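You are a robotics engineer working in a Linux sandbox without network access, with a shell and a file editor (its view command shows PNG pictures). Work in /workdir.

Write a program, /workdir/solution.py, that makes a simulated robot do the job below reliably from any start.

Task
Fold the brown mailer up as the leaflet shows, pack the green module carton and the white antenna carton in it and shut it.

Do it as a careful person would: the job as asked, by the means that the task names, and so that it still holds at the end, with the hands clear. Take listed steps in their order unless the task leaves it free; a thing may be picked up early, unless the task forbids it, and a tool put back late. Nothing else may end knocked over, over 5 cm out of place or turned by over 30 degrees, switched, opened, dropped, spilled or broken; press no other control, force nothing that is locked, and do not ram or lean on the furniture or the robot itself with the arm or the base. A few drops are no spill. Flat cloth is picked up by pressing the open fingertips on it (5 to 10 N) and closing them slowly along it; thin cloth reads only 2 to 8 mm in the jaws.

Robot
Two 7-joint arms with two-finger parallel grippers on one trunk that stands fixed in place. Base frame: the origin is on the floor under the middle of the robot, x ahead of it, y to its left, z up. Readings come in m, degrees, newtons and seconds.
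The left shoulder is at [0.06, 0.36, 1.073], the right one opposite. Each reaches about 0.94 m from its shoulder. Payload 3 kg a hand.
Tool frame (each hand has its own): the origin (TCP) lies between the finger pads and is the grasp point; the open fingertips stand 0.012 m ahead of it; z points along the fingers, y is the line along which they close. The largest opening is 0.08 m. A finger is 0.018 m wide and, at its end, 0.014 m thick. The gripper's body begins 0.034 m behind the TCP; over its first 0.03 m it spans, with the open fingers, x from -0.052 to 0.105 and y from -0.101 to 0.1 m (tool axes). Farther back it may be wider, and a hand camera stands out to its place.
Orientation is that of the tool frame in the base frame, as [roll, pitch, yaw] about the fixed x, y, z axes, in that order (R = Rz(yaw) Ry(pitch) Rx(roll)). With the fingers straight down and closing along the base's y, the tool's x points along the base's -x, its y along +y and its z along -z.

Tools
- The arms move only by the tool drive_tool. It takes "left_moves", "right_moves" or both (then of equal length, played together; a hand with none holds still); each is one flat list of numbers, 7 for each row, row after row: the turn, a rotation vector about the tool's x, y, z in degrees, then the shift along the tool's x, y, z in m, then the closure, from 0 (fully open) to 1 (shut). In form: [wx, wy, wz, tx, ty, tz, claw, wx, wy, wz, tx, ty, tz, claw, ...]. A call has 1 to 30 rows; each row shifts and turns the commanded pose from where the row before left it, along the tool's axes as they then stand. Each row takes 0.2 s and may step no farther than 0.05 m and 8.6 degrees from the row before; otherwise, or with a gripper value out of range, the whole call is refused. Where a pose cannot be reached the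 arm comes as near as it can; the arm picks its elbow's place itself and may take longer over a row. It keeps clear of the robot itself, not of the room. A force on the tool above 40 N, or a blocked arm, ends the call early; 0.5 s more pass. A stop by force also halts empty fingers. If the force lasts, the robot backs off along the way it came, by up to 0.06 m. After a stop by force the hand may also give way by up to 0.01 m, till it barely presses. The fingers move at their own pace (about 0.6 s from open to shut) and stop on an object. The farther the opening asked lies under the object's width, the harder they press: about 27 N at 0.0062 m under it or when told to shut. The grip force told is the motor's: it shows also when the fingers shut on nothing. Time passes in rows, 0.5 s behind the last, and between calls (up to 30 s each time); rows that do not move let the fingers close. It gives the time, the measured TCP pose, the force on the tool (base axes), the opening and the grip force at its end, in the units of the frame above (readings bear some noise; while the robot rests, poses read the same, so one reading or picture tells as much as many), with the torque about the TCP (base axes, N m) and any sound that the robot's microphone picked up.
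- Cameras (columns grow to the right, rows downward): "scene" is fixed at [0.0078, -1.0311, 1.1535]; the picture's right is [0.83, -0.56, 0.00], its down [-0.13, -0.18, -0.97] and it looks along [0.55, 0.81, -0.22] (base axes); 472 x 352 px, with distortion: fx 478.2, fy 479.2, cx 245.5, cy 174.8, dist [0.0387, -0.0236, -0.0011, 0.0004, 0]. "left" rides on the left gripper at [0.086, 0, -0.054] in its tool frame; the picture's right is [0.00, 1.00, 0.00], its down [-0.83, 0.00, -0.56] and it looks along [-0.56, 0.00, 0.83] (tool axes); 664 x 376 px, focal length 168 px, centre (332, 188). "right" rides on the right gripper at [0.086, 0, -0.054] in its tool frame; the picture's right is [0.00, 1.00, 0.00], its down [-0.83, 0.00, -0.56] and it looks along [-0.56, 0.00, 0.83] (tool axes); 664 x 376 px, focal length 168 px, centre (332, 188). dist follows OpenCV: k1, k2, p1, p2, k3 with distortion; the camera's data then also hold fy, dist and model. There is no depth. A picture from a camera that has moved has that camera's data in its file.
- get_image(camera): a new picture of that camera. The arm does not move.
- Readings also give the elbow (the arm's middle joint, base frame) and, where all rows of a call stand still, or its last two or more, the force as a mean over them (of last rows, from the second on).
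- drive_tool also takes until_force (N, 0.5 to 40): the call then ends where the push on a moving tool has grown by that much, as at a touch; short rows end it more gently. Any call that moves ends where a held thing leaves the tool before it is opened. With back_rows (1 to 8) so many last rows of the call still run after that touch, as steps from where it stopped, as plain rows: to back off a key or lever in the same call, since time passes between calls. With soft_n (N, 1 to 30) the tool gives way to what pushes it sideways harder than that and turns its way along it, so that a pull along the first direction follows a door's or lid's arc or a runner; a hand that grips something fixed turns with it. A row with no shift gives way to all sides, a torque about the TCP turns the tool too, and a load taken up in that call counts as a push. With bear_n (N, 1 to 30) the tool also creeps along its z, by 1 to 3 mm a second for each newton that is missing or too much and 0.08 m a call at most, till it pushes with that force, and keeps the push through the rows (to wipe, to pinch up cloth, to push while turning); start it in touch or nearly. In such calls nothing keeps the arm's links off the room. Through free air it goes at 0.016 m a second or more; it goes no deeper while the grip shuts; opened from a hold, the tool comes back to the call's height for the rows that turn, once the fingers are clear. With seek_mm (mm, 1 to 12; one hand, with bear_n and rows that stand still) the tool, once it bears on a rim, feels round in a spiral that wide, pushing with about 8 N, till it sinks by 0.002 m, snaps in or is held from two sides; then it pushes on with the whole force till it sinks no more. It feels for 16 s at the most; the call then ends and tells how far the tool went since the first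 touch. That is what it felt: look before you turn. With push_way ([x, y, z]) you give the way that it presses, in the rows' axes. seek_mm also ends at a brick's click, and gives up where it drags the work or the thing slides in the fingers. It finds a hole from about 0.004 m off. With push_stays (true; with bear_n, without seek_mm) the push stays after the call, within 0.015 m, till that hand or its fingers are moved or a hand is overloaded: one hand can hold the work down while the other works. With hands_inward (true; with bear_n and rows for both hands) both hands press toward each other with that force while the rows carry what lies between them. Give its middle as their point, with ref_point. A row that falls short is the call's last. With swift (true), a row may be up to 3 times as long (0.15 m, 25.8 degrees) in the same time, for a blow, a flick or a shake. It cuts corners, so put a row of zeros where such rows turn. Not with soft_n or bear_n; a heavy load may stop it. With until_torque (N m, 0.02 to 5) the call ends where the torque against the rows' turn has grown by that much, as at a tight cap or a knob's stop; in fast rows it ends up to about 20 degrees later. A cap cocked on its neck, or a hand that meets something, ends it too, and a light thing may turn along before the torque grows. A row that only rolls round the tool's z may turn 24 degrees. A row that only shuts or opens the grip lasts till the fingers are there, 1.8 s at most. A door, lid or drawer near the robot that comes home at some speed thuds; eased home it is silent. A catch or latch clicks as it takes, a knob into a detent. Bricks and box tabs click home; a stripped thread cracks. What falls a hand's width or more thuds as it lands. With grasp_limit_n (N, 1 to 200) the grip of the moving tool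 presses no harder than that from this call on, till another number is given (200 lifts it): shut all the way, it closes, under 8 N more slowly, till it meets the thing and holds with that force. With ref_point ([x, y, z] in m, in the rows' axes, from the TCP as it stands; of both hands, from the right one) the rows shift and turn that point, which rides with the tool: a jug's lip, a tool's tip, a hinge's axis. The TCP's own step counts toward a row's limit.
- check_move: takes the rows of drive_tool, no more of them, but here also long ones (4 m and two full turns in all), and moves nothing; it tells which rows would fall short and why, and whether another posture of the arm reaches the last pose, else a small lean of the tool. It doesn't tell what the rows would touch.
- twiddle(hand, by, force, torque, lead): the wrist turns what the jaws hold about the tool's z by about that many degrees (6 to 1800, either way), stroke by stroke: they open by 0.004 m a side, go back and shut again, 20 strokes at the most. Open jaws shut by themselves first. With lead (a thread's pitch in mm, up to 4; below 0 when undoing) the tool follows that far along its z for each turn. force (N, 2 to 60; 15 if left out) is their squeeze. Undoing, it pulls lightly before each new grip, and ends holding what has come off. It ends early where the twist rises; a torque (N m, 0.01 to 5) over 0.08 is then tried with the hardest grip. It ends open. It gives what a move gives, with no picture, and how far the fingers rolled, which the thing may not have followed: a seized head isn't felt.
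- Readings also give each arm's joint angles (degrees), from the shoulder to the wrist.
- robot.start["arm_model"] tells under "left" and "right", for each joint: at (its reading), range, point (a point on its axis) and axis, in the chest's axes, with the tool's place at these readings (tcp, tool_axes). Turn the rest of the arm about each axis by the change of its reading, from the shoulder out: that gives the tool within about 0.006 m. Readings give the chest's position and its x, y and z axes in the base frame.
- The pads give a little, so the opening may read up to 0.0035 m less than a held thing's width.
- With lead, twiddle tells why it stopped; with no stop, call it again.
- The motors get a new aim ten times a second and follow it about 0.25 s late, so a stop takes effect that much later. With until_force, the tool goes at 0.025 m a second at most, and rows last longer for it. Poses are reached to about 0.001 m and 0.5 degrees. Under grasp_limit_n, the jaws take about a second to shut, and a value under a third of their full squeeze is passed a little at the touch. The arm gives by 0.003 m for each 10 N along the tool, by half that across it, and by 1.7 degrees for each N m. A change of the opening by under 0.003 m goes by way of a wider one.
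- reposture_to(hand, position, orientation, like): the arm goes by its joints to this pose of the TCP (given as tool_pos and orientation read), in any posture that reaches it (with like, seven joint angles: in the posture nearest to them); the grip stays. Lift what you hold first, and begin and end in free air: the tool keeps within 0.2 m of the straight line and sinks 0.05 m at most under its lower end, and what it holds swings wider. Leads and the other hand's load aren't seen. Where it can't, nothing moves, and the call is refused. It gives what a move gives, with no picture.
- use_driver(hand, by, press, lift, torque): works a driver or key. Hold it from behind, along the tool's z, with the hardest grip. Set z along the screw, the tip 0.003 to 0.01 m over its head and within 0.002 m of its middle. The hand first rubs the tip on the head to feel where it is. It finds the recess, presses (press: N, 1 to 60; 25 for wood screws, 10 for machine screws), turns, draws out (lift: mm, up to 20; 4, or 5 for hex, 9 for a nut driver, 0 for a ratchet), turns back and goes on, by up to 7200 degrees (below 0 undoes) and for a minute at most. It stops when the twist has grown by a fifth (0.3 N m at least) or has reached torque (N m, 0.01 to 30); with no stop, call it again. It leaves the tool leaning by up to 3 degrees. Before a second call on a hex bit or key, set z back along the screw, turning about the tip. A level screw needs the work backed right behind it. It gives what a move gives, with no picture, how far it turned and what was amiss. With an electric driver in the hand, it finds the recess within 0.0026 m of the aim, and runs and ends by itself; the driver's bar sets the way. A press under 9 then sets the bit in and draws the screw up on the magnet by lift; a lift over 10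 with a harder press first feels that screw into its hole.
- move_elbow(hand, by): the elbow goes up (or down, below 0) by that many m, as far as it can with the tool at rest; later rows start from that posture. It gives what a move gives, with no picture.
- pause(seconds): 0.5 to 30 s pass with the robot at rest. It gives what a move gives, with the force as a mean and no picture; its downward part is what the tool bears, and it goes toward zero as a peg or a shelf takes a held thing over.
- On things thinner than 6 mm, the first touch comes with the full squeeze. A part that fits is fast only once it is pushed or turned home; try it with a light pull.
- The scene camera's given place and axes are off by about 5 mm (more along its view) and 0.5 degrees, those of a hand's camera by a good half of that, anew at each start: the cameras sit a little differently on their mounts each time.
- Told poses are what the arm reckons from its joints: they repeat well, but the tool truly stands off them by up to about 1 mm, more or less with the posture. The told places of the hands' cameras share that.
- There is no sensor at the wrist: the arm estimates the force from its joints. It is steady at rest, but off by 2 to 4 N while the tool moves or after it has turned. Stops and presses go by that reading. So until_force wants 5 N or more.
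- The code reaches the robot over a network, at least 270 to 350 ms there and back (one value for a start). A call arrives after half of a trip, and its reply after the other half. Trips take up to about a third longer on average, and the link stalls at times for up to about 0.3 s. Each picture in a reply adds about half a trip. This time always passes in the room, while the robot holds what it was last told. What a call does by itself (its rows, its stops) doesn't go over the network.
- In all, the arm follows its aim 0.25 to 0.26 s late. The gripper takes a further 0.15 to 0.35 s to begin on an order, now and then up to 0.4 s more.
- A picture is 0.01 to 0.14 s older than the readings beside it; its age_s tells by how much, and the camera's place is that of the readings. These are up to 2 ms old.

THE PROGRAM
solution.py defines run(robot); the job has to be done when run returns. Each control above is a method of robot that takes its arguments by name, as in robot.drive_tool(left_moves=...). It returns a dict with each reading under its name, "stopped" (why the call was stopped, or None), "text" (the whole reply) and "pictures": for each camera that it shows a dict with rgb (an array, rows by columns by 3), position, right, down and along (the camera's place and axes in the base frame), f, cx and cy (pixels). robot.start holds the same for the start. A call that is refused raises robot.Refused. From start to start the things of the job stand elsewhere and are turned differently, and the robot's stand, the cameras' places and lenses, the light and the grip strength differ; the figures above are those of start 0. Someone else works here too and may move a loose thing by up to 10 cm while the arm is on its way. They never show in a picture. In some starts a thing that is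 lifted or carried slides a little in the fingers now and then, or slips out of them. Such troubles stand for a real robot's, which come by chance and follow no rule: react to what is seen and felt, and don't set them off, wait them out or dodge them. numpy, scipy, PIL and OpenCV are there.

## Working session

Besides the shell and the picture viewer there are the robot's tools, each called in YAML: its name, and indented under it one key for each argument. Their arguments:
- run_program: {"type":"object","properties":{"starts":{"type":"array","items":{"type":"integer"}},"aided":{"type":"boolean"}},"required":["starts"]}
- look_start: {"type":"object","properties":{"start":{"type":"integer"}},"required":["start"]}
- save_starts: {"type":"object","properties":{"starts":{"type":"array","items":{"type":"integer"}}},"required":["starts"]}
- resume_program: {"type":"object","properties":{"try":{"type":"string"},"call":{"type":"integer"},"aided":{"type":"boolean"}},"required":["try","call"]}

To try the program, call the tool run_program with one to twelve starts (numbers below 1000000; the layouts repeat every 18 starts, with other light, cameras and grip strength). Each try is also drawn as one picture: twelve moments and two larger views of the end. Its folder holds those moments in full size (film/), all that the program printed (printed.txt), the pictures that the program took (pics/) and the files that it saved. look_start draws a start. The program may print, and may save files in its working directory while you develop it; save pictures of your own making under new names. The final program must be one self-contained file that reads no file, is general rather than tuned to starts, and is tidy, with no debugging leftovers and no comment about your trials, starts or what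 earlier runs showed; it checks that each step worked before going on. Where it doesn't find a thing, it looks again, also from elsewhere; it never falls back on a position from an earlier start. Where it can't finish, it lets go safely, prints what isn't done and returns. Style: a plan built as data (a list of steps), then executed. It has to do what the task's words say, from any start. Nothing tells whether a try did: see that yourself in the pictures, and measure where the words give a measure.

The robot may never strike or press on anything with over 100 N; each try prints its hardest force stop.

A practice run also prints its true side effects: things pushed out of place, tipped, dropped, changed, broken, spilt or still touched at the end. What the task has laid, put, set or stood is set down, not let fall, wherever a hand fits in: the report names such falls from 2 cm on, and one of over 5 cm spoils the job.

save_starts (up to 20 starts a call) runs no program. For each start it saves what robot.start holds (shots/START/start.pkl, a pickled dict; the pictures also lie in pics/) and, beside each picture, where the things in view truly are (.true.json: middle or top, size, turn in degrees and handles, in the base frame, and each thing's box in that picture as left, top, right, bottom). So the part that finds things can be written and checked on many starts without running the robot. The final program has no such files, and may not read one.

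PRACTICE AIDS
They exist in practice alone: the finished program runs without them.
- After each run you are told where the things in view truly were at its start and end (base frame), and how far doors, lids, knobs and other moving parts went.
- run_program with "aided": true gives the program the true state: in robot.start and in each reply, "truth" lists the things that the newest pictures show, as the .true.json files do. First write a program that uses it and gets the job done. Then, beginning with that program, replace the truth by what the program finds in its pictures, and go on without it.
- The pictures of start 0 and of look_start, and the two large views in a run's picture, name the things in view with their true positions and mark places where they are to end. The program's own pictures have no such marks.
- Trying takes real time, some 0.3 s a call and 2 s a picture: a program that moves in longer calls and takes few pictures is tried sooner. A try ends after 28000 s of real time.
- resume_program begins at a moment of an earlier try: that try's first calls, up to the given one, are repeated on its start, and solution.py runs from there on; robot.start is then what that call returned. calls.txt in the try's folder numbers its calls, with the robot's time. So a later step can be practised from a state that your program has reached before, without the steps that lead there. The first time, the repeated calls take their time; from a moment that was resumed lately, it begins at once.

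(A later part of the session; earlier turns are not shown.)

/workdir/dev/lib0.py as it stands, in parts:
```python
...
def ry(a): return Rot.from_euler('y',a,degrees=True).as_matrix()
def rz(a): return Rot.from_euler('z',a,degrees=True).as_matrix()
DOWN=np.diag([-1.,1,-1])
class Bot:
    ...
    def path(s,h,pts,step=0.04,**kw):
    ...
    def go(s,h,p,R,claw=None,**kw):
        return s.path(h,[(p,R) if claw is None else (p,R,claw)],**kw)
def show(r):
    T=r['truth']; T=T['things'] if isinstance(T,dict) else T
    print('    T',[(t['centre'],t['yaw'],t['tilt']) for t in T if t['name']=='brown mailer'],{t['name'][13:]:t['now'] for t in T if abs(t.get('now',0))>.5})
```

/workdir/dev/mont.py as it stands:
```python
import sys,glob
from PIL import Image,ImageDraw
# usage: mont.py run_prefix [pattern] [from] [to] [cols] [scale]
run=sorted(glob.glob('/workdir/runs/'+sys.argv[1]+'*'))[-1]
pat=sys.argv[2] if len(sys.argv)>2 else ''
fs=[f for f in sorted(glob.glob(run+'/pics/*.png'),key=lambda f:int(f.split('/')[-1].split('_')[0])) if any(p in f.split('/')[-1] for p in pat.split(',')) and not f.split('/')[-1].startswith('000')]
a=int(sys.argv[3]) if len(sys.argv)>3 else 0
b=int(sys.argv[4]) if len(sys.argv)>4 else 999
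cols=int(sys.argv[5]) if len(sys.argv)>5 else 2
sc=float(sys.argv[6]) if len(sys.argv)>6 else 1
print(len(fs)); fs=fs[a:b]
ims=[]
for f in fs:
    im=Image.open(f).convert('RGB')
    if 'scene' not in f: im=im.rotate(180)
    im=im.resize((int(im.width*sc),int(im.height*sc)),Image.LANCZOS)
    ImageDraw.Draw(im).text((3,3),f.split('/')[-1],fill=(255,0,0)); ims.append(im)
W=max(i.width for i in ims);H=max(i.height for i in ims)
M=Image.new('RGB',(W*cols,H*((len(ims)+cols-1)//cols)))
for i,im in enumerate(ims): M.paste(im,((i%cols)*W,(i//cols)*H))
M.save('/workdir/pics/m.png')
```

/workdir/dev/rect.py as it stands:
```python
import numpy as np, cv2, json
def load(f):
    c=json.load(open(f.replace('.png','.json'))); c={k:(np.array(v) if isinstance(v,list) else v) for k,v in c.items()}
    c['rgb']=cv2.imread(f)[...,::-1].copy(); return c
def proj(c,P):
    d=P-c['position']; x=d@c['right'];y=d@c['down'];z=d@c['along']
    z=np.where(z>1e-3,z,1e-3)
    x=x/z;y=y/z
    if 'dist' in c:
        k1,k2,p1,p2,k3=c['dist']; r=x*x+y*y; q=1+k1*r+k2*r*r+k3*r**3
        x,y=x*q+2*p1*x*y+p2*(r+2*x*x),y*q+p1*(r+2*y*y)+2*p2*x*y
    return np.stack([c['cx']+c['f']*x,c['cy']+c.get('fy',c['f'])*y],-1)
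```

run_program:
  starts: [0]
  aided: true

```text
start 0: the program ran to its end; ended at 265 s after 55 calls; force stops 0; side effects: trial box is still touched; picture: runs/007_start0/film.png
truly, at the start (base frame, m): brown mailer middle [0.443, 0.05, 0.741], turned -77.0 degrees; green module carton middle [0.665, 0.307, 0.749], turned -151.0 degrees; brown mailer inside top [0.447, 0.051, 0.743], turned -77.0 degrees; white antenna carton middle [0.76, -0.343, 0.749], turned 175.0 degrees; brown mailer left lid wing middle [0.597, 0.201, 0.741], turned to 0.0 degrees (shut 90.0, open 0.0); brown mailer left back ear middle [0.503, 0.19, 0.741], turned to 0.0 degrees (shut 90.0, open 0.0); green test plug middle [0.609, -0.61, 0.746], turned 90.0 degrees; green test plug middle [0.609, -0.57, 0.746], turned 90.0 degrees; brown mailer lid middle [0.622, 0.093, 0.741], turned to -0.0 degrees (shut 90.0, open 0.0); brown mailer back wall middle [0.533, 0.072, 0.741], turned to -0.0 degrees (shut 90.0, open 0.0); brown mailer left outer wall middle [0.413, 0.176, 0.741], turned to 0.0 degrees (shut 90.0, open 0.0); yellow test plug middle [0.609, -0.55, 0.746], turned 90.0 degrees; brown mailer left wall top middle [0.404, 0.21, 0.741], turned to 0.0 degrees (shut 90.0, open 0.0); brown mailer left inner wall middle [0.396, 0.244, 0.741], turned to 0.0 degrees (shut 90.0, open 0.0); brown mailer tuck flap middle [0.708, 0.113, 0.741], turned to -0.0 degrees (shut 90.0, open 0.0); yellow test plug middle [0.609, -0.51, 0.746], turned 90.0 degrees
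truly, at the end (base frame, m): brown mailer middle [0.443, 0.05, 0.741], turned -77.0 degrees; green module carton middle [0.665, 0.307, 0.749], turned -151.0 degrees; brown mailer inside top [0.447, 0.051, 0.743], turned -77.0 degrees; white antenna carton middle [0.76, -0.343, 0.749], turned 175.0 degrees; brown mailer right back ear middle [0.553, -0.014, 0.768], turned to 103.7 degrees (shut 90.0, open 0.0); brown mailer left outer wall middle [0.413, 0.177, 0.742], turned to 0.1 degrees (shut 90.0, open 0.0); brown mailer left back ear middle [0.504, 0.191, 0.742], turned to 0.1 degrees (shut 90.0, open 0.0); brown mailer left wall top middle [0.405, 0.211, 0.742], turned to -0.0 degrees (shut 90.0, open 0.0); brown mailer right outer wall middle [0.474, -0.076, 0.742], turned to -0.0 degrees (shut 90.0, open 0.0); brown mailer right wall top middle [0.482, -0.11, 0.742], turned to -0.0 degrees (shut 90.0, open 0.0); brown mailer right lid wing middle [0.649, -0.014, 0.742], turned to 0.0 degrees (shut 90.0, open 0.0); brown mailer back wall middle [0.534, 0.072, 0.741], turned to 0.0 degrees (shut 90.0, open 0.0); brown mailer right inner wall middle [0.49, -0.143, 0.742], turned to 0.0 degrees (shut 90.0, open 0.0); brown mailer left front ear middle [0.326, 0.148, 0.742], turned to 0.0 degrees (shut 90.0, open 0.0); brown mailer left inner wall middle [0.397, 0.244, 0.742], turned to -0.0 degrees (shut 90.0, open 0.0); brown mailer front wall middle [0.353, 0.029, 0.742], turned to 0.0 degrees (shut 90.0, open 0.0)
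truly, parts that move: brown mailer left lid wing turns from 90 (shut) to 0 (open) degrees: 0 at the start, 0 to 0 on the way, 0 at the end; brown mailer left back ear turns from 90 (shut) to 0 (open) degrees: 0 at the start, 0 to 0.1 on the way, 0.1 at the end; brown mailer lid turns from 90 (shut) to 0 (open) degrees: -0 at the start, -0 to -0 on the way, -0 at the end; brown mailer back wall turns from 90 (shut) to 0 (open) degrees: -0 at the start, -0 to -0 on the way, 0 at the end; brown mailer left outer wall turns from 90 (shut) to 0 (open) degrees: 0 at the start, 0 to 0.1 on the way, 0.1 at the end; brown mailer left wall top turns from 90 (shut) to 0 (open) degrees: 0 at the start, 0 to 0 on the way, -0 at the end; brown mailer left inner wall turns from 90 (shut) to 0 (open) degrees: 0 at the start, 0 to 0 on the way, -0 at the end; brown mailer tuck flap turns from 90 (shut) to 0 (open) degrees: -0 at the start, -0 to -0 on the way, -0 at the end
```

```bash
cd /workdir; grep '  T' runs/007*/log.txt | cut -c42-130 | tr '\n' ' '; grep -c stopped runs/007*/log.txt
```

```text
{} {'right back ear': 63.1} {'right back ear': 28.6} {'right back ear': 28.6} {'right back ear': 77.9} {'right back ear': 90.6} {'right back ear': 48.1} {'right back ear': 48.2} {'right back ear': 91.0} {'right back ear': 52.8} {'right back ear': 52.7} {'right back ear': 121.0} {'right back ear': 62.2} {'right back ear': 62.2} {'right back ear': 151.9} {'right back ear': 78.6} {'right back ear': 78.6} {'right back ear': 151.3} {'right back ear': 82.9} {'right back ear': 82.9} {'right back ear': 151.5} {'right back ear': 85.4} {'right back ear': 85.4} {'right back ear': 172.0} {'right back ear': 95.5} {'right back ear': 95.5} {'right back ear': 171.9} {'right back ear': 98.1} {'right back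 ear': 98.1} {'right back ear': 172.0} {'right back ear': 103.8} {'right back ear': 103.8} {'right back ear': 103.8} {'right back ear': 103.7} {'right back ear': 103.7} {'right back ear': 103.7} 0
```

```bash
cd /workdir
python3 - <<'E'
import sys; sys.path.insert(0,'dev')
from rect import *
from PIL import Image
res=.004
y,x=np.meshgrid(np.arange(.8,-.8,-res),np.arange(1.2,.1,-res))
P=np.stack([x,y,0*x+.74],-1)
tiles=[]
for s in range(18):
    out=np.zeros(x.shape+(3,),np.uint8); best=np.full(x.shape,1e9)
    for cam in ('scene','left','right'):
        c=load(f'shots/{s}/pics/000_{cam}.png'); q=proj(c,P).astype(np.float32)
        H,W=c['rgb'].shape[:2]
        d=(P-c['position'])
        ok=(q[...,0]>0)&(q[...,0]<W-1)&(q[...,1]>0)&(q[...,1]<(H-1 if cam=='scene' else 340))&(d@c['along']>.02)
        if cam=='scene': ok&=(d@c['along'])/np.linalg.norm(d,axis=-1)>.8
        cost=np.linalg.norm(d,axis=-1)+(5 if cam=='scene' else (q[...,1]>235)*1.)
        ok&=cost<best; best[ok]=cost[ok]
        out[ok]=cv2.remap(c['rgb'],q[...,0],q[...,1],cv2.INTER_LINEAR)[ok]
    for xx in (.3,.5,.7,.9): cv2.line(out,(0,int((1.2-xx)/res)),(400,int((1.2-xx)/res)),(255,255,0))
    cv2.line(out,(200,0),(200,300),(255,255,0))
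    cv2.putText(out,str(s),(5,20),0,.7,(255,0,0),2)
    tiles.append(out)
tiles+= [tiles[0]*0]*2
Image.fromarray(np.vstack([np.hstack(tiles[i:i+4]) for i in range(0,20,4)])).save('pics/m.png')
E
```

```text
(no output)
```

View /workdir/pics/m.png

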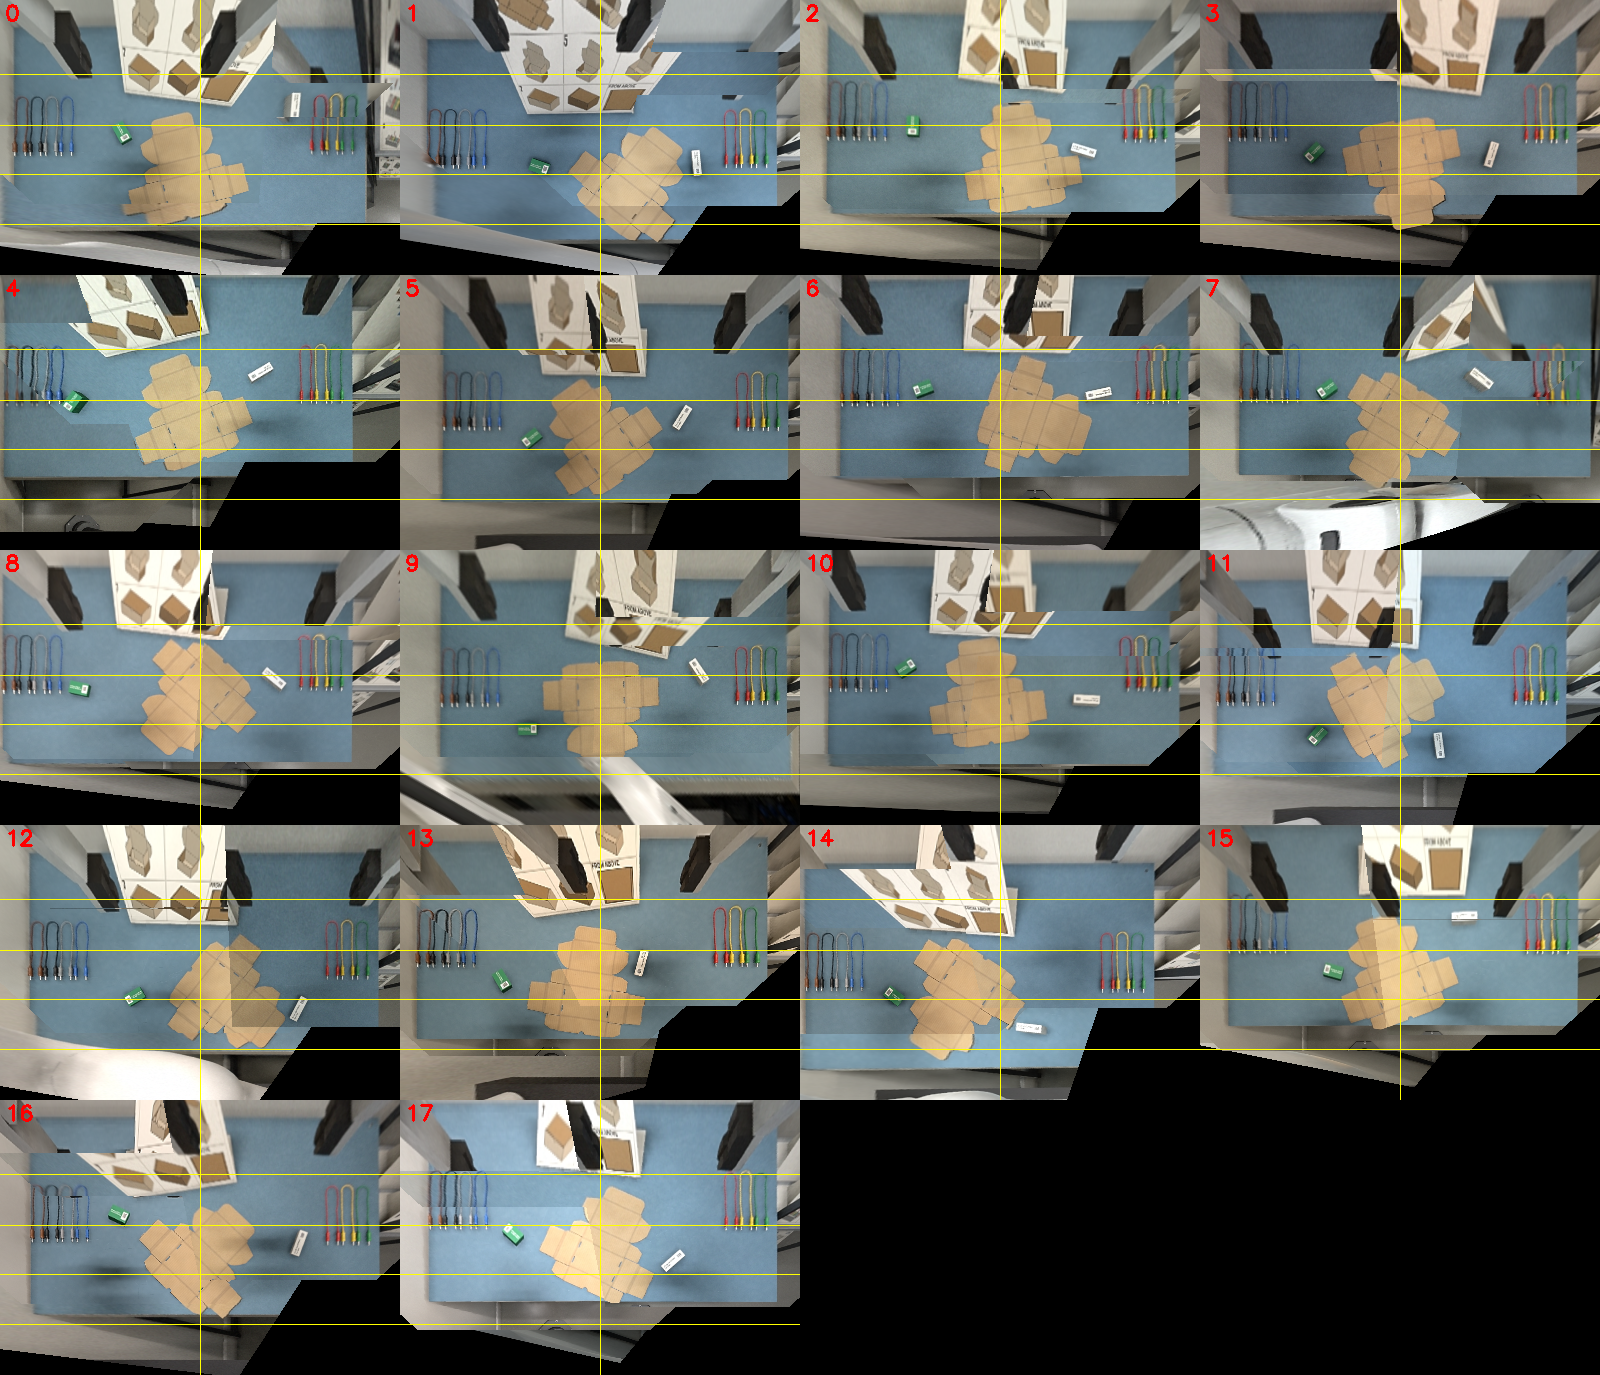

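```bash
cd /workdir; cat dev/lib0.py > solution.py; cat >> solution.py <<'E'
def run(robot):
    b=Bot(robot)
    B=rz(-77+.3);O=np.array([.4433,.05,.74])
    W=lambda u,v,z:O+B@np.array([u,v,z])/1000
    b.go('right',[.5,-.3,1.0],DOWN,0.)
    b.go('right',[.45,-.25,1.0],rz(150)@ry(-20)@DOWN,0.)
    robot.get_image(camera='right')
    RL=B@rz(90)@DOWN
    b.go('left',W(0,0,200),RL,0.)
    show(robot.get_image(camera='left'))
    b.go('left',W(0,0,25),RL,0.)
    b.go('left',W(0,0,13),RL,step=.003)
    show(b.go('left',W(30,0,13),RL,step=.005))
    show(b.path('left',[(W(30,0,13),rz(-a)@RL) for a in range(2,31,2)]))
    show(b.path('left',[(W(30,0,11),rz(-30+a)@RL) for a in range(0,31,2)]))
    show(b.path('left',[(W(30,0,14),rz(-a)@RL) for a in range(0,31,2)]))
    b.go('left',W(0,0,200),RL,0.)
    show(robot.get_image(camera='left'))
    robot.get_image(camera='right')
E
```

```text
(no output)
```

run_program:
  starts: [0]
  aided: true

```text
start 0: the program ran to its end; ended at 25 s after 14 calls; force stops 3, the hardest at 40 N; side effects: none; picture: runs/008_start0/film.png
truly, at the start (base frame, m): brown mailer middle [0.443, 0.05, 0.741], turned -77.0 degrees; green module carton middle [0.665, 0.307, 0.749], turned -151.0 degrees; brown mailer inside top [0.447, 0.051, 0.743], turned -77.0 degrees; white antenna carton middle [0.76, -0.343, 0.749], turned 175.0 degrees; brown mailer left lid wing middle [0.597, 0.201, 0.741], turned to 0.0 degrees (shut 90.0, open 0.0); brown mailer left back ear middle [0.503, 0.19, 0.741], turned to 0.0 degrees (shut 90.0, open 0.0); green test plug middle [0.609, -0.61, 0.746], turned 90.0 degrees; green test plug middle [0.609, -0.57, 0.746], turned 90.0 degrees; brown mailer lid middle [0.622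, 0.093, 0.741], turned to -0.0 degrees (shut 90.0, open 0.0); brown mailer back wall middle [0.533, 0.072, 0.741], turned to -0.0 degrees (shut 90.0, open 0.0); brown mailer left outer wall middle [0.413, 0.176, 0.741], turned to 0.0 degrees (shut 90.0, open 0.0); yellow test plug middle [0.609, -0.55, 0.746], turned 90.0 degrees; brown mailer left wall top middle [0.404, 0.21, 0.741], turned to 0.0 degrees (shut 90.0, open 0.0); brown mailer left inner wall middle [0.396, 0.244, 0.741], turned to 0.0 degrees (shut 90.0, open 0.0); brown mailer tuck flap middle [0.708, 0.113, 0.741], turned to -0.0 degrees (shut 90.0, open 0.0); yellow test plug middle [0.609, -0.51, 0.746], turned 90.0 degrees
truly, at the end (base frame, m): brown mailer middle [0.442, 0.048, 0.741], turned -77.0 degrees; green module carton middle [0.665, 0.307, 0.749], turned -151.0 degrees; brown mailer inside top [0.446, 0.049, 0.743], turned -77.0 degrees; white antenna carton middle [0.76, -0.343, 0.749], turned 175.0 degrees; brown mailer back wall middle [0.533, 0.07, 0.742], turned to 0.0 degrees (shut 90.0, open 0.0); brown mailer front wall middle [0.352, 0.027, 0.742], turned to 0.0 degrees (shut 90.0, open 0.0); brown mailer left outer wall middle [0.412, 0.175, 0.742], turned to 0.0 degrees (shut 90.0, open 0.0); brown mailer right outer wall middle [0.472, -0.078, 0.742], turned to 0.0 degrees (shut 90.0, open 0.0); brown mailer left back ear middle [0.503, 0.189, 0.742], turned to 0.0 degrees (shut 90.0, open 0.0); brown mailer left front ear middle [0.325, 0.146, 0.742], turned to 0.0 degrees (shut 90.0, open 0.0); brown mailer right back ear middle [0.56, -0.05, 0.742], turned to 0.0 degrees (shut 90.0, open 0.0); brown mailer right front ear middle [0.381, -0.092, 0.742], turned to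 0.0 degrees (shut 90.0, open 0.0); brown mailer left wall top middle [0.404, 0.209, 0.742], turned to 0.0 degrees (shut 90.0, open 0.0); brown mailer right wall top middle [0.48, -0.112, 0.742], turned to -0.0 degrees (shut 90.0, open 0.0); brown mailer lid middle [0.622, 0.091, 0.742], turned to -0.0 degrees (shut 90.0, open 0.0); brown mailer left inner wall middle [0.396, 0.242, 0.742], turned to -0.0 degrees (shut 90.0, open 0.0)
truly, parts that move: brown mailer left lid wing turns from 90 (shut) to 0 (open) degrees: 0 at the start, 0 to 0 on the way, 0 at the end; brown mailer left back ear turns from 90 (shut) to 0 (open) degrees: 0 at the start, 0 to 0 on the way, 0 at the end; brown mailer lid turns from 90 (shut) to 0 (open) degrees: -0 at the start, -0 to 0.1 on the way, -0 at the end; brown mailer back wall turns from 90 (shut) to 0 (open) degrees: -0 at the start, -0 to -0 on the way, 0 at the end; brown mailer left outer wall turns from 90 (shut) to 0 (open) degrees: 0 at the start, 0 to 0 on the way, 0 at the end; brown mailer left wall top turns from 90 (shut) to 0 (open) degrees: 0 at the start, 0 to 0 on the way, 0 at the end; brown mailer left inner wall turns from 90 (shut) to 0 (open) degrees: 0 at the start, 0 to 0 on the way, -0 at the end; brown mailer tuck flap turns from 90 (shut) to 0 (open) degrees: -0 at the start, -0 to -0 on the way, -0 at the end
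```

```bash
cd /workdir; cat runs/008*/log.txt | cut -c1-170; python3 dev/mont.py 008
```

```text
2.9 right go [ 0.5 -0.3  1. ] err mm [-0.8  0.4 -0.4] [-0.3  0.  -0.1] None [0.4, 0.9, -1.0] [0.5, -1.3, -2.6] 0.0799 
7.5 right go [ 0.45 -0.25  1.  ] err mm [-1.1  0.1 -0.5] [ 0.19 -0.23  0.1 ] None [-0.3, 0.0, -2.1] [4.8, -6.4, 1.7] 0.0799 
10.0 left go [0.4433 0.05   0.94  ] err mm [-0.3  0.1 -0.6] [0.15 0.24 0.1 ] None [0.3, 1.3, -2.8] [3.4, -3.7, 1.5] 0.0799 
    T [([0.443, 0.05, 0.741], -77.0, 0)] {}
12.2 left go [0.4433 0.05   0.765 ] err mm [ 0.3 -0.3  0.4] [-0.02  0.1  -0.1 ] None [-0.4, 0.0, -2.2] [3.3, -6.1, 2.0] 0.0799 
14.0 left go [0.4433 0.05   0.753 ] err mm [ 0.3 -0.5  2.3] [ 0.   0.  -0.1] None [-1.3, 4.1, 5.7] [3.9, -6.7, 0.5] 0.0799 
15.3 left go [0.4502 0.0208 0.753 ] err mm [-5.9 23.8  2.3] [-0.02  0.1  -0.1 ] stopped in row 3 (left hand): the force on the tool passed its limit at 40 N (the readings
t: 15.3
left_tool_pos: [0.4443, 0.0446, 0.7553]
left_orientation: [180.0, -0.1, -166.8]
left_force: [-0.4, 0.9, -2.0]
left_torque: [0.08, -0.09, 0.04]
left_grip_width: 0.0799
left_gripper_force: 0.1
left_joint angles: [27.7, 29.5, 9.2, 134.8, -15.7, 16.7, 64.0]
left_elbow: [0.255, 0.243, 1.3081]
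rig
    T [([0.443, 0.05, 0.741], -77.0, 0)] {}
16.4 left go [0.4502 0.0208 0.753 ] err mm [-4.6 20.3  2.8] [ 0.2  -0.01 29.6 ] stopped in row 2 (left hand): the force on the tool passed its limit at 40 N (the readings
t: 16.4
left_tool_pos: [0.4456, 0.0411, 0.7558]
left_orientation: [179.8, 0.0, -167.1]
left_force: [0.6, 1.3, -2.5]
left_torque: [0.08, 0.08, 0.04]
left_grip_width: 0.0799
left_gripper_force: 0.0
left_joint angles: [28.1, 29.8, 9.1, 134.1, -15.8, 17.2, 64.1]
left_elbow: [0.2551, 0.241, 1.3069]
right
    T [([0.443, 0.05, 0.741], -77.0, 0)] {}
17.9 left go [0.4502 0.0208 0.751 ] err mm [-1.4 10.1  4.3] [  0.01  -0.1  -14.4 ] stopped in row 4 (left hand): the force on the tool passed its limit at 40 N (the readi
t: 17.9
left_tool_pos: [0.4488, 0.0309, 0.7553]
left_orientation: [-180.0, 0.1, 178.9]
left_force: [0.0, 1.0, -1.4]
left_torque: [-0.18, 0.09, 0.01]
left_grip_width: 0.0799
left_gripper_force: 0.0
left_joint angles: [25.8, 30.9, 11.6, 132.2, -19.5, 18.2, 53.3]
left_elbow: [0.2609, 0.2441, 1.3021]
ri
    T [([0.442, 0.049, 0.741], -77.0, 0)] {}
22.1 left go [0.4502 0.0208 0.754 ] err mm [-0.1  0.3  1.3] [-0.   0.   0.4] None [0.7, 2.6, 5.3] [3.8, -5.0, 0.2] 0.0799 
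    T [([0.442, 0.048, 0.741], -77.0, 0)] {}
24.0 left go [0.4433 0.05   0.94  ] err mm [-0.4  0.9 -0.4] [-0.15 -0.24  0.2 ] None [0.0, 0.9, -0.8] [2.7, -6.7, -0.7] 0.0799 
    T [([0.442, 0.048, 0.741], -77.0, 0)] {}
4
```

View /workdir/pics/m.png

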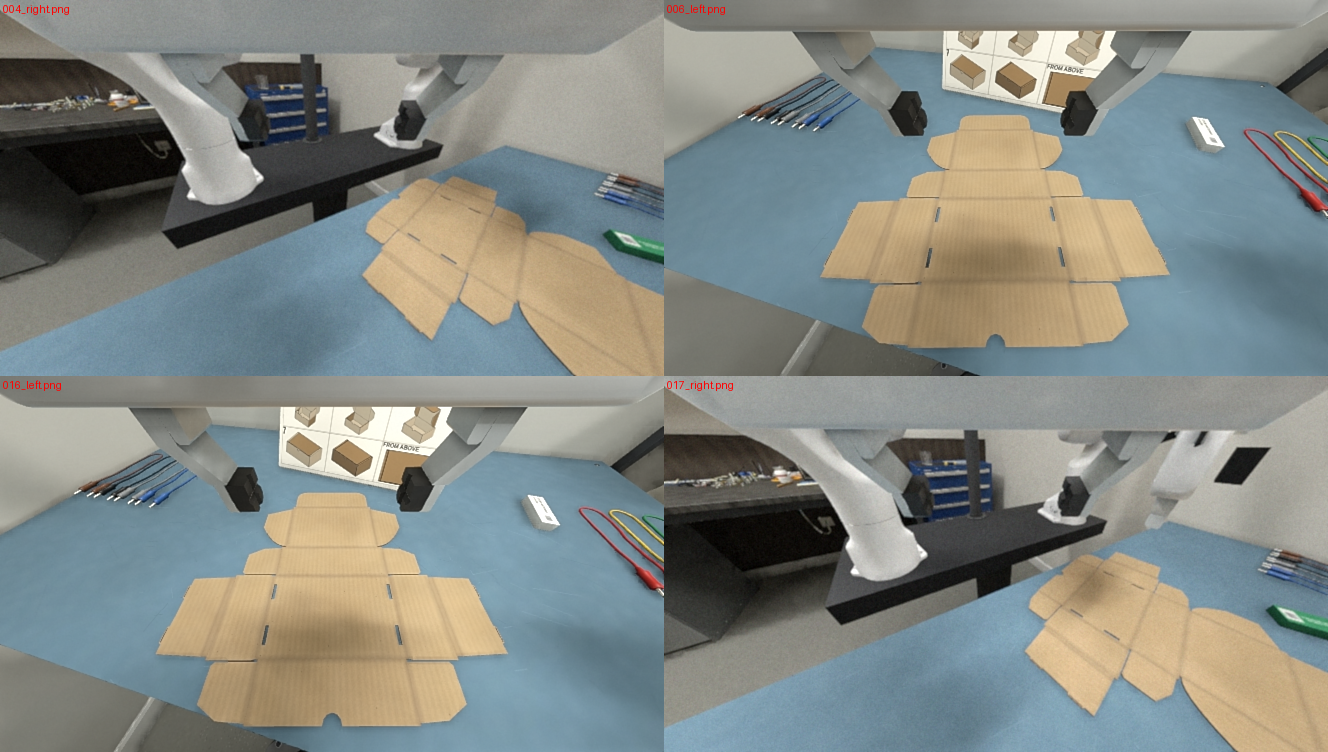

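```bash
cd /workdir
cat > dev/core.py <<'E'
import numpy as np, cv2, json, os, time
from scipy.spatial.transform import Rotation as Rot
np.set_printoptions(precision=1,suppress=True,linewidth=200)
def log(*a):
    open('log.txt','a').write(' '.join(str(x) for x in a)+'\n')
def cos(a): return np.cos(np.radians(a))
def sin(a): return np.sin(np.radians(a))
def vec(*a): return np.array(a,float)
def turn(v): return Rot.from_rotvec(np.asarray(v,float),degrees=True).as_matrix()
def rz(a): return turn([0,0,a])
DOWN=np.diag([-1.,1,-1])
HAND={1:'right',-1:'left'}
TIP=12.
def tool_axes(w):
    """w = x, y, z, yaw, lean x, lean y"""
    return turn([-w[5],w[4],0])@rz(w[3])@DOWN
def way_of(p,R,s):
    up=-R[:,2]; n=np.hypot(*up[:2])
    lean=up[:2]/max(n,1e-9)*np.degrees(np.arctan2(n,up[2]))
    Z=turn([-lean[1],lean[0],0]).T@R@DOWN
    yaw=np.degrees(np.arctan2(Z[1,0],Z[0,0]))
    yaw=(yaw-80*s+180)%360-180+80*s
    return np.r_[p+TIP*R[:,2],yaw,lean]
class Stopped(Exception): pass
class Arms:
    """ways: fingertip centre (mm, base), yaw, lean x, lean y, opening mm"""
    def __init__(s,robot):
        s.r=robot; s.last=robot.start
        if 'left_tool_pos' not in s.last: s.last=robot.pause(seconds=.5)
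        s.cmd={h:np.r_[s.seen(h),round(s.width(h))] for h in HAND}
    def width(s,h): return s.last[HAND[h]+'_grip_width']*1000
    def seen(s,h):
        return way_of(np.array(s.last[HAND[h]+'_tool_pos'])*1000,Rot.from_euler('xyz',s.last[HAND[h]+'_orientation'],degrees=True).as_matrix(),h)
    def move(s,paths,step=40,turnstep=7,**kw):
        dense={h:[s.cmd[h]] for h in paths}
        for ws in zip(*paths.values()):
            d=[w-dense[h][-1] for h,w in zip(paths,ws)]
            n=int(np.ceil(max(max(np.linalg.norm(e[:3])/step,(abs(e[3])+np.hypot(*e[4:6]))/turnstep,.5) for e in d)))
            for h,e in zip(paths,d):
                a=dense[h][-1]; dense[h]+=[a+e*(i+1)/n for i in range(n)]
        rows={}
        for h,ws in dense.items():
            rows[h]=[]
            for a,b in zip(ws,ws[1:]):
                A,B=tool_axes(a),tool_axes(b)
                rows[h].append(np.r_[Rot.from_matrix(A.T@B).as_rotvec(degrees=True),A.T@(b[:3]-TIP*B[:,2]-a[:3]+TIP*A[:,2])/1000,np.clip(1-b[6]/80,0,1)])
        N=len(ws)-1
        for i in range(0,N,30):
            s.last=s.r.drive_tool(**{HAND[h]+'_moves':np.ravel(rows[h][i:i+30]).tolist() for h in rows},**kw)
            if 'sound' in s.last['text']: log('   SOUND',[l for l in s.last['text'].split('\n') if 'sound' in l])
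            if s.last['stopped']:
                log('STOP',s.last['stopped'])
                for h in HAND: s.cmd[h]=np.r_[s.seen(h),s.cmd[h][6]]
                raise Stopped(s.last['stopped'])
        for h in dense:
            s.cmd[h]=dense[h][-1]
            log(s.last['t'],HAND[h][0],s.local(s.cmd[h]),'err',s.local(np.r_[s.seen(h),0])[:6]-s.local(s.cmd[h])[:6],'F',s.last[HAND[h]+'_force'],'w',round(s.width(h),1))
        return s.last
    # box frame
    O=vec(0,0,740); A=-90.
    def W(s,u,v,z,yaw=0,lu=0,lv=0,gap=0):
        B=rz(s.A)
        return np.r_[s.O+B@vec(u,v,z),yaw+s.A+90,(B@vec(lu,lv,0))[:2],gap]
    def local(s,w):
        B=rz(s.A).T
        return np.r_[B@(w[:3]-s.O),w[3]-s.A-90,(B@vec(w[4],w[5],0))[:2],w[6]]
    def at(s,h): return s.local(s.cmd[h])
    def go(s,h,*ws,**kw): return s.move({h:[s.W(*w) for w in ws]},**kw)
    def hop(s,h,w,z=120,**kw):
        a=s.at(h); w=np.r_[w,np.zeros(7-len(w))]; b=w.copy(); a[2]=max(a[2],z); b[2]=max(b[2],z)
        return s.go(h,a,b,w,**kw)
    def pic(s,*cams):
        for c in cams: r=s.r.get_image(camera=c)
        show(r)
def things(r):
    T=r.get('truth',[]); return T['things'] if isinstance(T,dict) else T
def show(r):
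    T=things(r)
    log('    T',[(t['centre'],t['yaw'],t['tilt']) for t in T if t['name']=='brown mailer'],{t['name'][13:]:t['now'] for t in T if abs(t.get('now',0))>.9})
def low(yaw,lu,lv,gap=0):
    """how far the lowest fingertip corner lies under the tips' centre"""
    R=tool_axes([0,0,0,yaw+90,lu,lv])
    return 9*abs(R[2,0])+(14+gap/2)*abs(R[2,1])
def hold(a,h,u,v,yaw,lu=0,lv=0,z=120,press=5):
    z0=3+low(yaw,lu,lv)
    a.hop(h,(u,v,z0+10,yaw,lu,lv,0),z=z)
    a.go(h,(u,v,z0-press,yaw,lu,lv,0),step=4)
def edge_lift(a,h,hinge,d,L,yaw,top=72,z=100):
    hinge=vec(*hinge);d=vec(*d)
    P=lambda r,z,t=0:(*(hinge+d*r),z,yaw,*(d*t),0)
    a.hop(h,P(L+16,10),z=z)
    a.go(h,P(L+16,0.2),P(L+7,0.2),step=3)
    show(a.go(h,*[P(9+(L-2+t/50)*cos(t),(L-2+t/50)*sin(t)) for t in np.r_[2,4,np.linspace(8,top,int(top/5))]]))
    show(a.go(h,P(L+25,L*sin(top)+5),step=10))
def sweep(a,h,hinge,d,L,yaw,top=172,wait=0):
    hinge=vec(*hinge);d=vec(*d)
    P=lambda r,z,t=0:(*(hinge+d*r),z,yaw,*(d*t),0)
    def C(th,r,t):
        x=r*cos(th)+1.5*sin(th); z=1.5+r*sin(th)-1.5*cos(th)
        return P(x+9*cos(t),z-9*sin(t),t)
    a.go(h,P(L+20,20,30),P(L+5,15,30))
    show(a.go(h,C(60,L-12,30),step=5))
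    show(a.go(h,*[C(th,L-12,np.interp(th,[60,110,165],[30,30,0])) for th in np.linspace(65,top,20)]))
    if wait: a.r.pause(seconds=wait)
    show(a.go(h,*[C(th,L-12,np.interp(th,[60,110,165],[30,30,0])) for th in np.linspace(top,60,10)],P(L+15,35,30)))
E
cat dev/core.py > solution.py; cat >> solution.py <<'E'
def run(robot):
    a=Arms(robot); a.O=vec(443.3,50,740); a.A=-76.7
    hold(a,-1,-190,0,-90,-15)
    a.hop(1,(0,200,200,0),z=200)
    a.pic('right')
    edge_lift(a,1,(0,243.5),(0,1),57.5,0)
    sweep(a,1,(0,243.5),(0,1),57.5,0,top=165)
    a.hop(1,(0,243.5,80,90,0,0,50),z=100)
    a.pic('scene','right')
    a.go(1,(0,243.5,40,90,0,0,50))
    a.go(1,(0,243.5,40,90,0,0,0))
    def C(t,lean):
        return (0,61.5+182*cos(t)+38.5*sin(lean),1.5+182*sin(t)+38.5*cos(lean),90,0,lean,0)
    show(a.go(1,*[C(t,-t/3) for t in range(0,61,5)]))
    a.pic('scene','left')
    show(a.go(1,*[C(t,-t/3) for t in range(60,121,5)]))
    a.pic('scene','left')
    show(a.go(1,*[C(t,-t/3) for t in range(120,151,5)]))
    a.pic('scene','left')
    show(a.go(1,*[C(t,-t/3) for t in range(150,79,-5)]))
    w=a.at(1);w[6]=70
    show(a.go(1,w))
    w[2]+=60;w[1]-=20
    show(a.go(1,w))
    a.pic('left','scene')
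    show(robot.pause(seconds=10))
E
```

```text
(no output)
```

run_program:
  starts: [0]
  aided: true

```text
start 0: the program ran to its end; ended at 75 s after 32 calls; force stops 0; side effects: trial box left inner is still touched; picture: runs/009_start0/film.png
truly, at the start (base frame, m): brown mailer middle [0.443, 0.05, 0.741], turned -77.0 degrees; green module carton middle [0.665, 0.307, 0.749], turned -151.0 degrees; brown mailer inside top [0.447, 0.051, 0.743], turned -77.0 degrees; white antenna carton middle [0.76, -0.343, 0.749], turned 175.0 degrees; brown mailer left lid wing middle [0.597, 0.201, 0.741], turned to 0.0 degrees (shut 90.0, open 0.0); brown mailer left back ear middle [0.503, 0.19, 0.741], turned to 0.0 degrees (shut 90.0, open 0.0); green test plug middle [0.609, -0.61, 0.746], turned 90.0 degrees; green test plug middle [0.609, -0.57, 0.746], turned 90.0 degrees; brown mailer lid middle [0.622, 0.093, 0.741], turned to -0.0 degrees (shut 90.0, open 0.0); brown mailer back wall middle [0.533, 0.072, 0.741], turned to -0.0 degrees (shut 90.0, open 0.0); brown mailer left outer wall middle [0.413, 0.176, 0.741], turned to 0.0 degrees (shut 90.0, open 0.0); yellow test plug middle [0.609, -0.55, 0.746], turned 90.0 degrees; brown mailer left wall top middle [0.404, 0.21, 0.741], turned to 0.0 degrees (shut 90.0, open 0.0); brown mailer left inner wall middle [0.396, 0.244, 0.741], turned to 0.0 degrees (shut 90.0, open 0.0); brown mailer tuck flap middle [0.708, 0.113, 0.741], turned to -0.0 degrees (shut 90.0, open 0.0); yellow test plug middle [0.609, -0.51, 0.746], turned 90.0 degrees
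truly, at the end (base frame, m): brown mailer middle [0.443, 0.05, 0.742], turned -77.0 degrees; green module carton middle [0.665, 0.307, 0.749], turned -151.0 degrees; brown mailer inside top [0.447, 0.051, 0.743], turned -77.0 degrees; white antenna carton middle [0.76, -0.343, 0.749], turned 175.0 degrees; brown mailer left inner wall middle [0.397, 0.244, 0.741], turned to 0.4 degrees (shut 90.0, open 0.0); brown mailer left wall top middle [0.404, 0.21, 0.741], turned to -0.3 degrees (shut 90.0, open 0.0); brown mailer left outer wall middle [0.413, 0.177, 0.741], turned to -0.0 degrees (shut 90.0, open 0.0); brown mailer left back ear middle [0.504, 0.19, 0.741], turned to 0.0 degrees (shut 90.0, open 0.0); brown mailer left front ear middle [0.325, 0.148, 0.742], turned to -0.0 degrees (shut 90.0, open 0.0); brown mailer left lid wing middle [0.597, 0.201, 0.741], turned to 0.0 degrees (shut 90.0, open 0.0); brown mailer back wall middle [0.533, 0.072, 0.741], turned to 0.0 degrees (shut 90.0, open 0.0); brown mailer front wall middle [0.353, 0.029, 0.742], turned to -0.0 degrees (shut 90.0, open 0.0); brown mailer lid middle [0.622, 0.093, 0.741], turned to 0.0 degrees (shut 90.0, open 0.0); brown mailer right outer wall middle [0.473, -0.076, 0.742], turned to 0.0 degrees (shut 90.0, open 0.0); brown mailer right back ear middle [0.56, -0.048, 0.741], turned to 0.0 degrees (shut 90.0, open 0.0); brown mailer right front ear middle [0.382, -0.09, 0.742], turned to -0.0 degrees (shut 90.0, open 0.0)
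truly, parts that move: brown mailer left lid wing turns from 90 (shut) to 0 (open) degrees: 0 at the start, 0 to 0 on the way, 0 at the end; brown mailer left back ear turns from 90 (shut) to 0 (open) degrees: 0 at the start, 0 to 0 on the way, 0 at the end; brown mailer lid turns from 90 (shut) to 0 (open) degrees: -0 at the start, -0 to -0 on the way, 0 at the end; brown mailer back wall turns from 90 (shut) to 0 (open) degrees: -0 at the start, -0 to -0 on the way, 0 at the end; brown mailer left outer wall turns from 90 (shut) to 0 (open) degrees: 0 at the start, 0 to 0 on the way, -0 at the end; brown mailer left wall top turns from 90 (shut) to 0 (open) degrees: 0 at the start, -0.3 to 0 on the way, -0.3 at the end; brown mailer left inner wall turns from 90 (shut) to 0 (open) degrees: 0 at the start, 0 to 0.4 on the way, 0.4 at the end; brown mailer tuck flap turns from 90 (shut) to 0 (open) degrees: -0 at the start, -0 to -0 on the way, 0 at the end
```

```bash
cd /workdir; cat runs/009*/log.txt | cut -c1-190; python3 dev/mont.py 009 scene,left 0 99 3 .8
```

```text
4.3 l [-190.    -0.    15.3  -90.   -15.    -0.     0. ] err [ 0.2 -0.2 -0.9 -0.1 -0.2  0. ] F [2.8, 2.2, -0.9] w 0.0
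5.9 l [-190.    -0.     0.3  -90.   -15.    -0.     0. ] err [ 0.1 -0.1  5.1 -0.  -0.2 -0. ] F [-0.6, -0.1, 15.8] w 0.0
11.3 r [  0. 200. 200.   0.   0.   0.   0.] err [-0.  -0.3 -0.8 -0.3 -0.1 -0.2] F [-0.3, -4.6, -0.6] w 0.0
    T [([0.443, 0.05, 0.742], -77.0, 0)] {}
13.9 r [  0. 317.  10.   0.   0.   0.   0.] err [  0.7 -39.4 124.   -0.3   0.1  -0.1] F [1.8, -3.7, -0.8] w 0.0
16.3 r [ -0.  308.    0.2   0.    0.    0.    0. ] err [  0.7 -39.2 123.1  -0.3   0.1  -0. ] F [1.6, -1.9, -0.8] w 0.0
20.3 r [  0.  270.1  54.2   0.    0.    0.    0. ] err [  0.8 -39.6 122.6  -0.3   0.1  -0. ] F [3.2, -0.5, -0.9] w 0.0
    T [([0.443, 0.05, 0.742], -77.0, 0)] {}
22.3 r [ -0.  326.   59.7   0.    0.    0.    0. ] err [  1.2 -51.1 121.4  -0.2   0.1  -0.1] F [-0.4, -3.2, 0.1] w 0.0
    T [([0.443, 0.05, 0.742], -77.0, 0)] {}
23.3 r [  0. 306.  15.   0.   0.  30.   0.] err [  2.2 -32.1 165.9  -0.2   0.  -29.9] F [1.5, -2.0, 1.1] w 0.0
25.7 r [ -0.  275.3  35.7   0.    0.   30.    0. ] err [  2.1 -38.4 148.4  -0.3   0.1 -30. ] F [1.0, -0.8, -1.0] w 0.0
    T [([0.443, 0.05, 0.742], -77.0, 0)] {}
30.5 r [ -0.  208.9  14.7   0.    0.    0.    0. ] err [  2.1 -18.5 118.1  -0.3  -0.2 -29.9] F [1.1, -3.3, -1.5] w 0.0
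    T [([0.443, 0.05, 0.742], -77.0, 0)] {}
34.2 r [  0. 316.  35.   0.   0.  30.   0.] err [  2.9 -43.9 168.5  -0.1   0.  -29.9] F [0.1, -2.0, -1.7] w 0.0
    T [([0.443, 0.05, 0.742], -77.0, 0)] {}
39.4 r [ -0.  243.5  80.   90.    0.    0.   50. ] err [  2.2 -56.2 126.3  -0.1  -0.1 -29.9] F [1.4, -4.9, 1.2] w 50.0
    T [([0.443, 0.05, 0.742], -77.0, 0)] {}
42.1 r [ -0.  243.5  40.   90.    0.    0.   50. ] err [  2.1 -36.3 131.3  -0.1  -0.1 -29.9] F [2.0, -4.3, 0.4] w 50.0
44.1 r [ -0.  243.5  40.   90.    0.    0.    0. ] err [  2.3 -36.3 130.5  -0.2  -0.1 -30. ] F [2.8, -6.8, 1.3] w 0.0
47.5 r [ -0.  139.3 195.3  90.   -0.  -20.    0. ] err [  1.7 -99.6  58.7  -0.3  -0.  -30. ] F [3.8, -5.8, 0.2] w 0.0
    T [([0.443, 0.05, 0.742], -77.0, 0)] {}
    T [([0.443, 0.05, 0.742], -77.0, 0)] {}
52.6 r [ -0.  -54.2 188.6  90.   -0.  -40.    0. ] err [  1.4 -69.8 -36.6  -0.2   0.1 -29.7] F [2.4, -5.8, 0.6] w 0.0
    T [([0.443, 0.05, 0.742], -77.0, 0)] {}
    T [([0.443, 0.05, 0.742], -77.0, 0)] {}
55.5 r [  -0.  -125.6  117.2   90.    -0.   -50.     0. ] err [  1.3 -23.3 -38.5  -0.3  -0.1 -27.7] F [2.4, -5.9, 1.0] w 0.0
    T [([0.443, 0.05, 0.742], -77.0, 0)] {}
    T [([0.443, 0.05, 0.742], -77.0, 0)] {}
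60.2 r [ -0.   75.8 215.1  90.    0.  -26.7   0. ] err [  1.6 -91.2  43.5  -0.4  -0.2 -27.4] F [0.7, -5.1, -0.9] w 0.0
    T [([0.443, 0.05, 0.742], -77.0, 0)] {}
61.8 r [ -0.   75.8 215.1  90.    0.  -26.7  70. ] err [  1.8 -91.3  43.8  -0.4  -0.1 -27.6] F [2.1, -4.6, -2.1] w 70.1
    T [([0.443, 0.05, 0.742], -77.0, 0)] {}
63.0 r [ -0.   55.8 275.1  90.    0.  -26.7  70. ] err [   1.7 -117.2   27.3   -0.3   -0.1  -27.6] F [2.3, -4.4, 0.9] w 70.1
    T [([0.443, 0.05, 0.742], -77.0, 0)] {}
    T [([0.443, 0.05, 0.742], -77.0, 0)] {}
    T [([0.443, 0.05, 0.742], -77.0, 0)] {}
9
```

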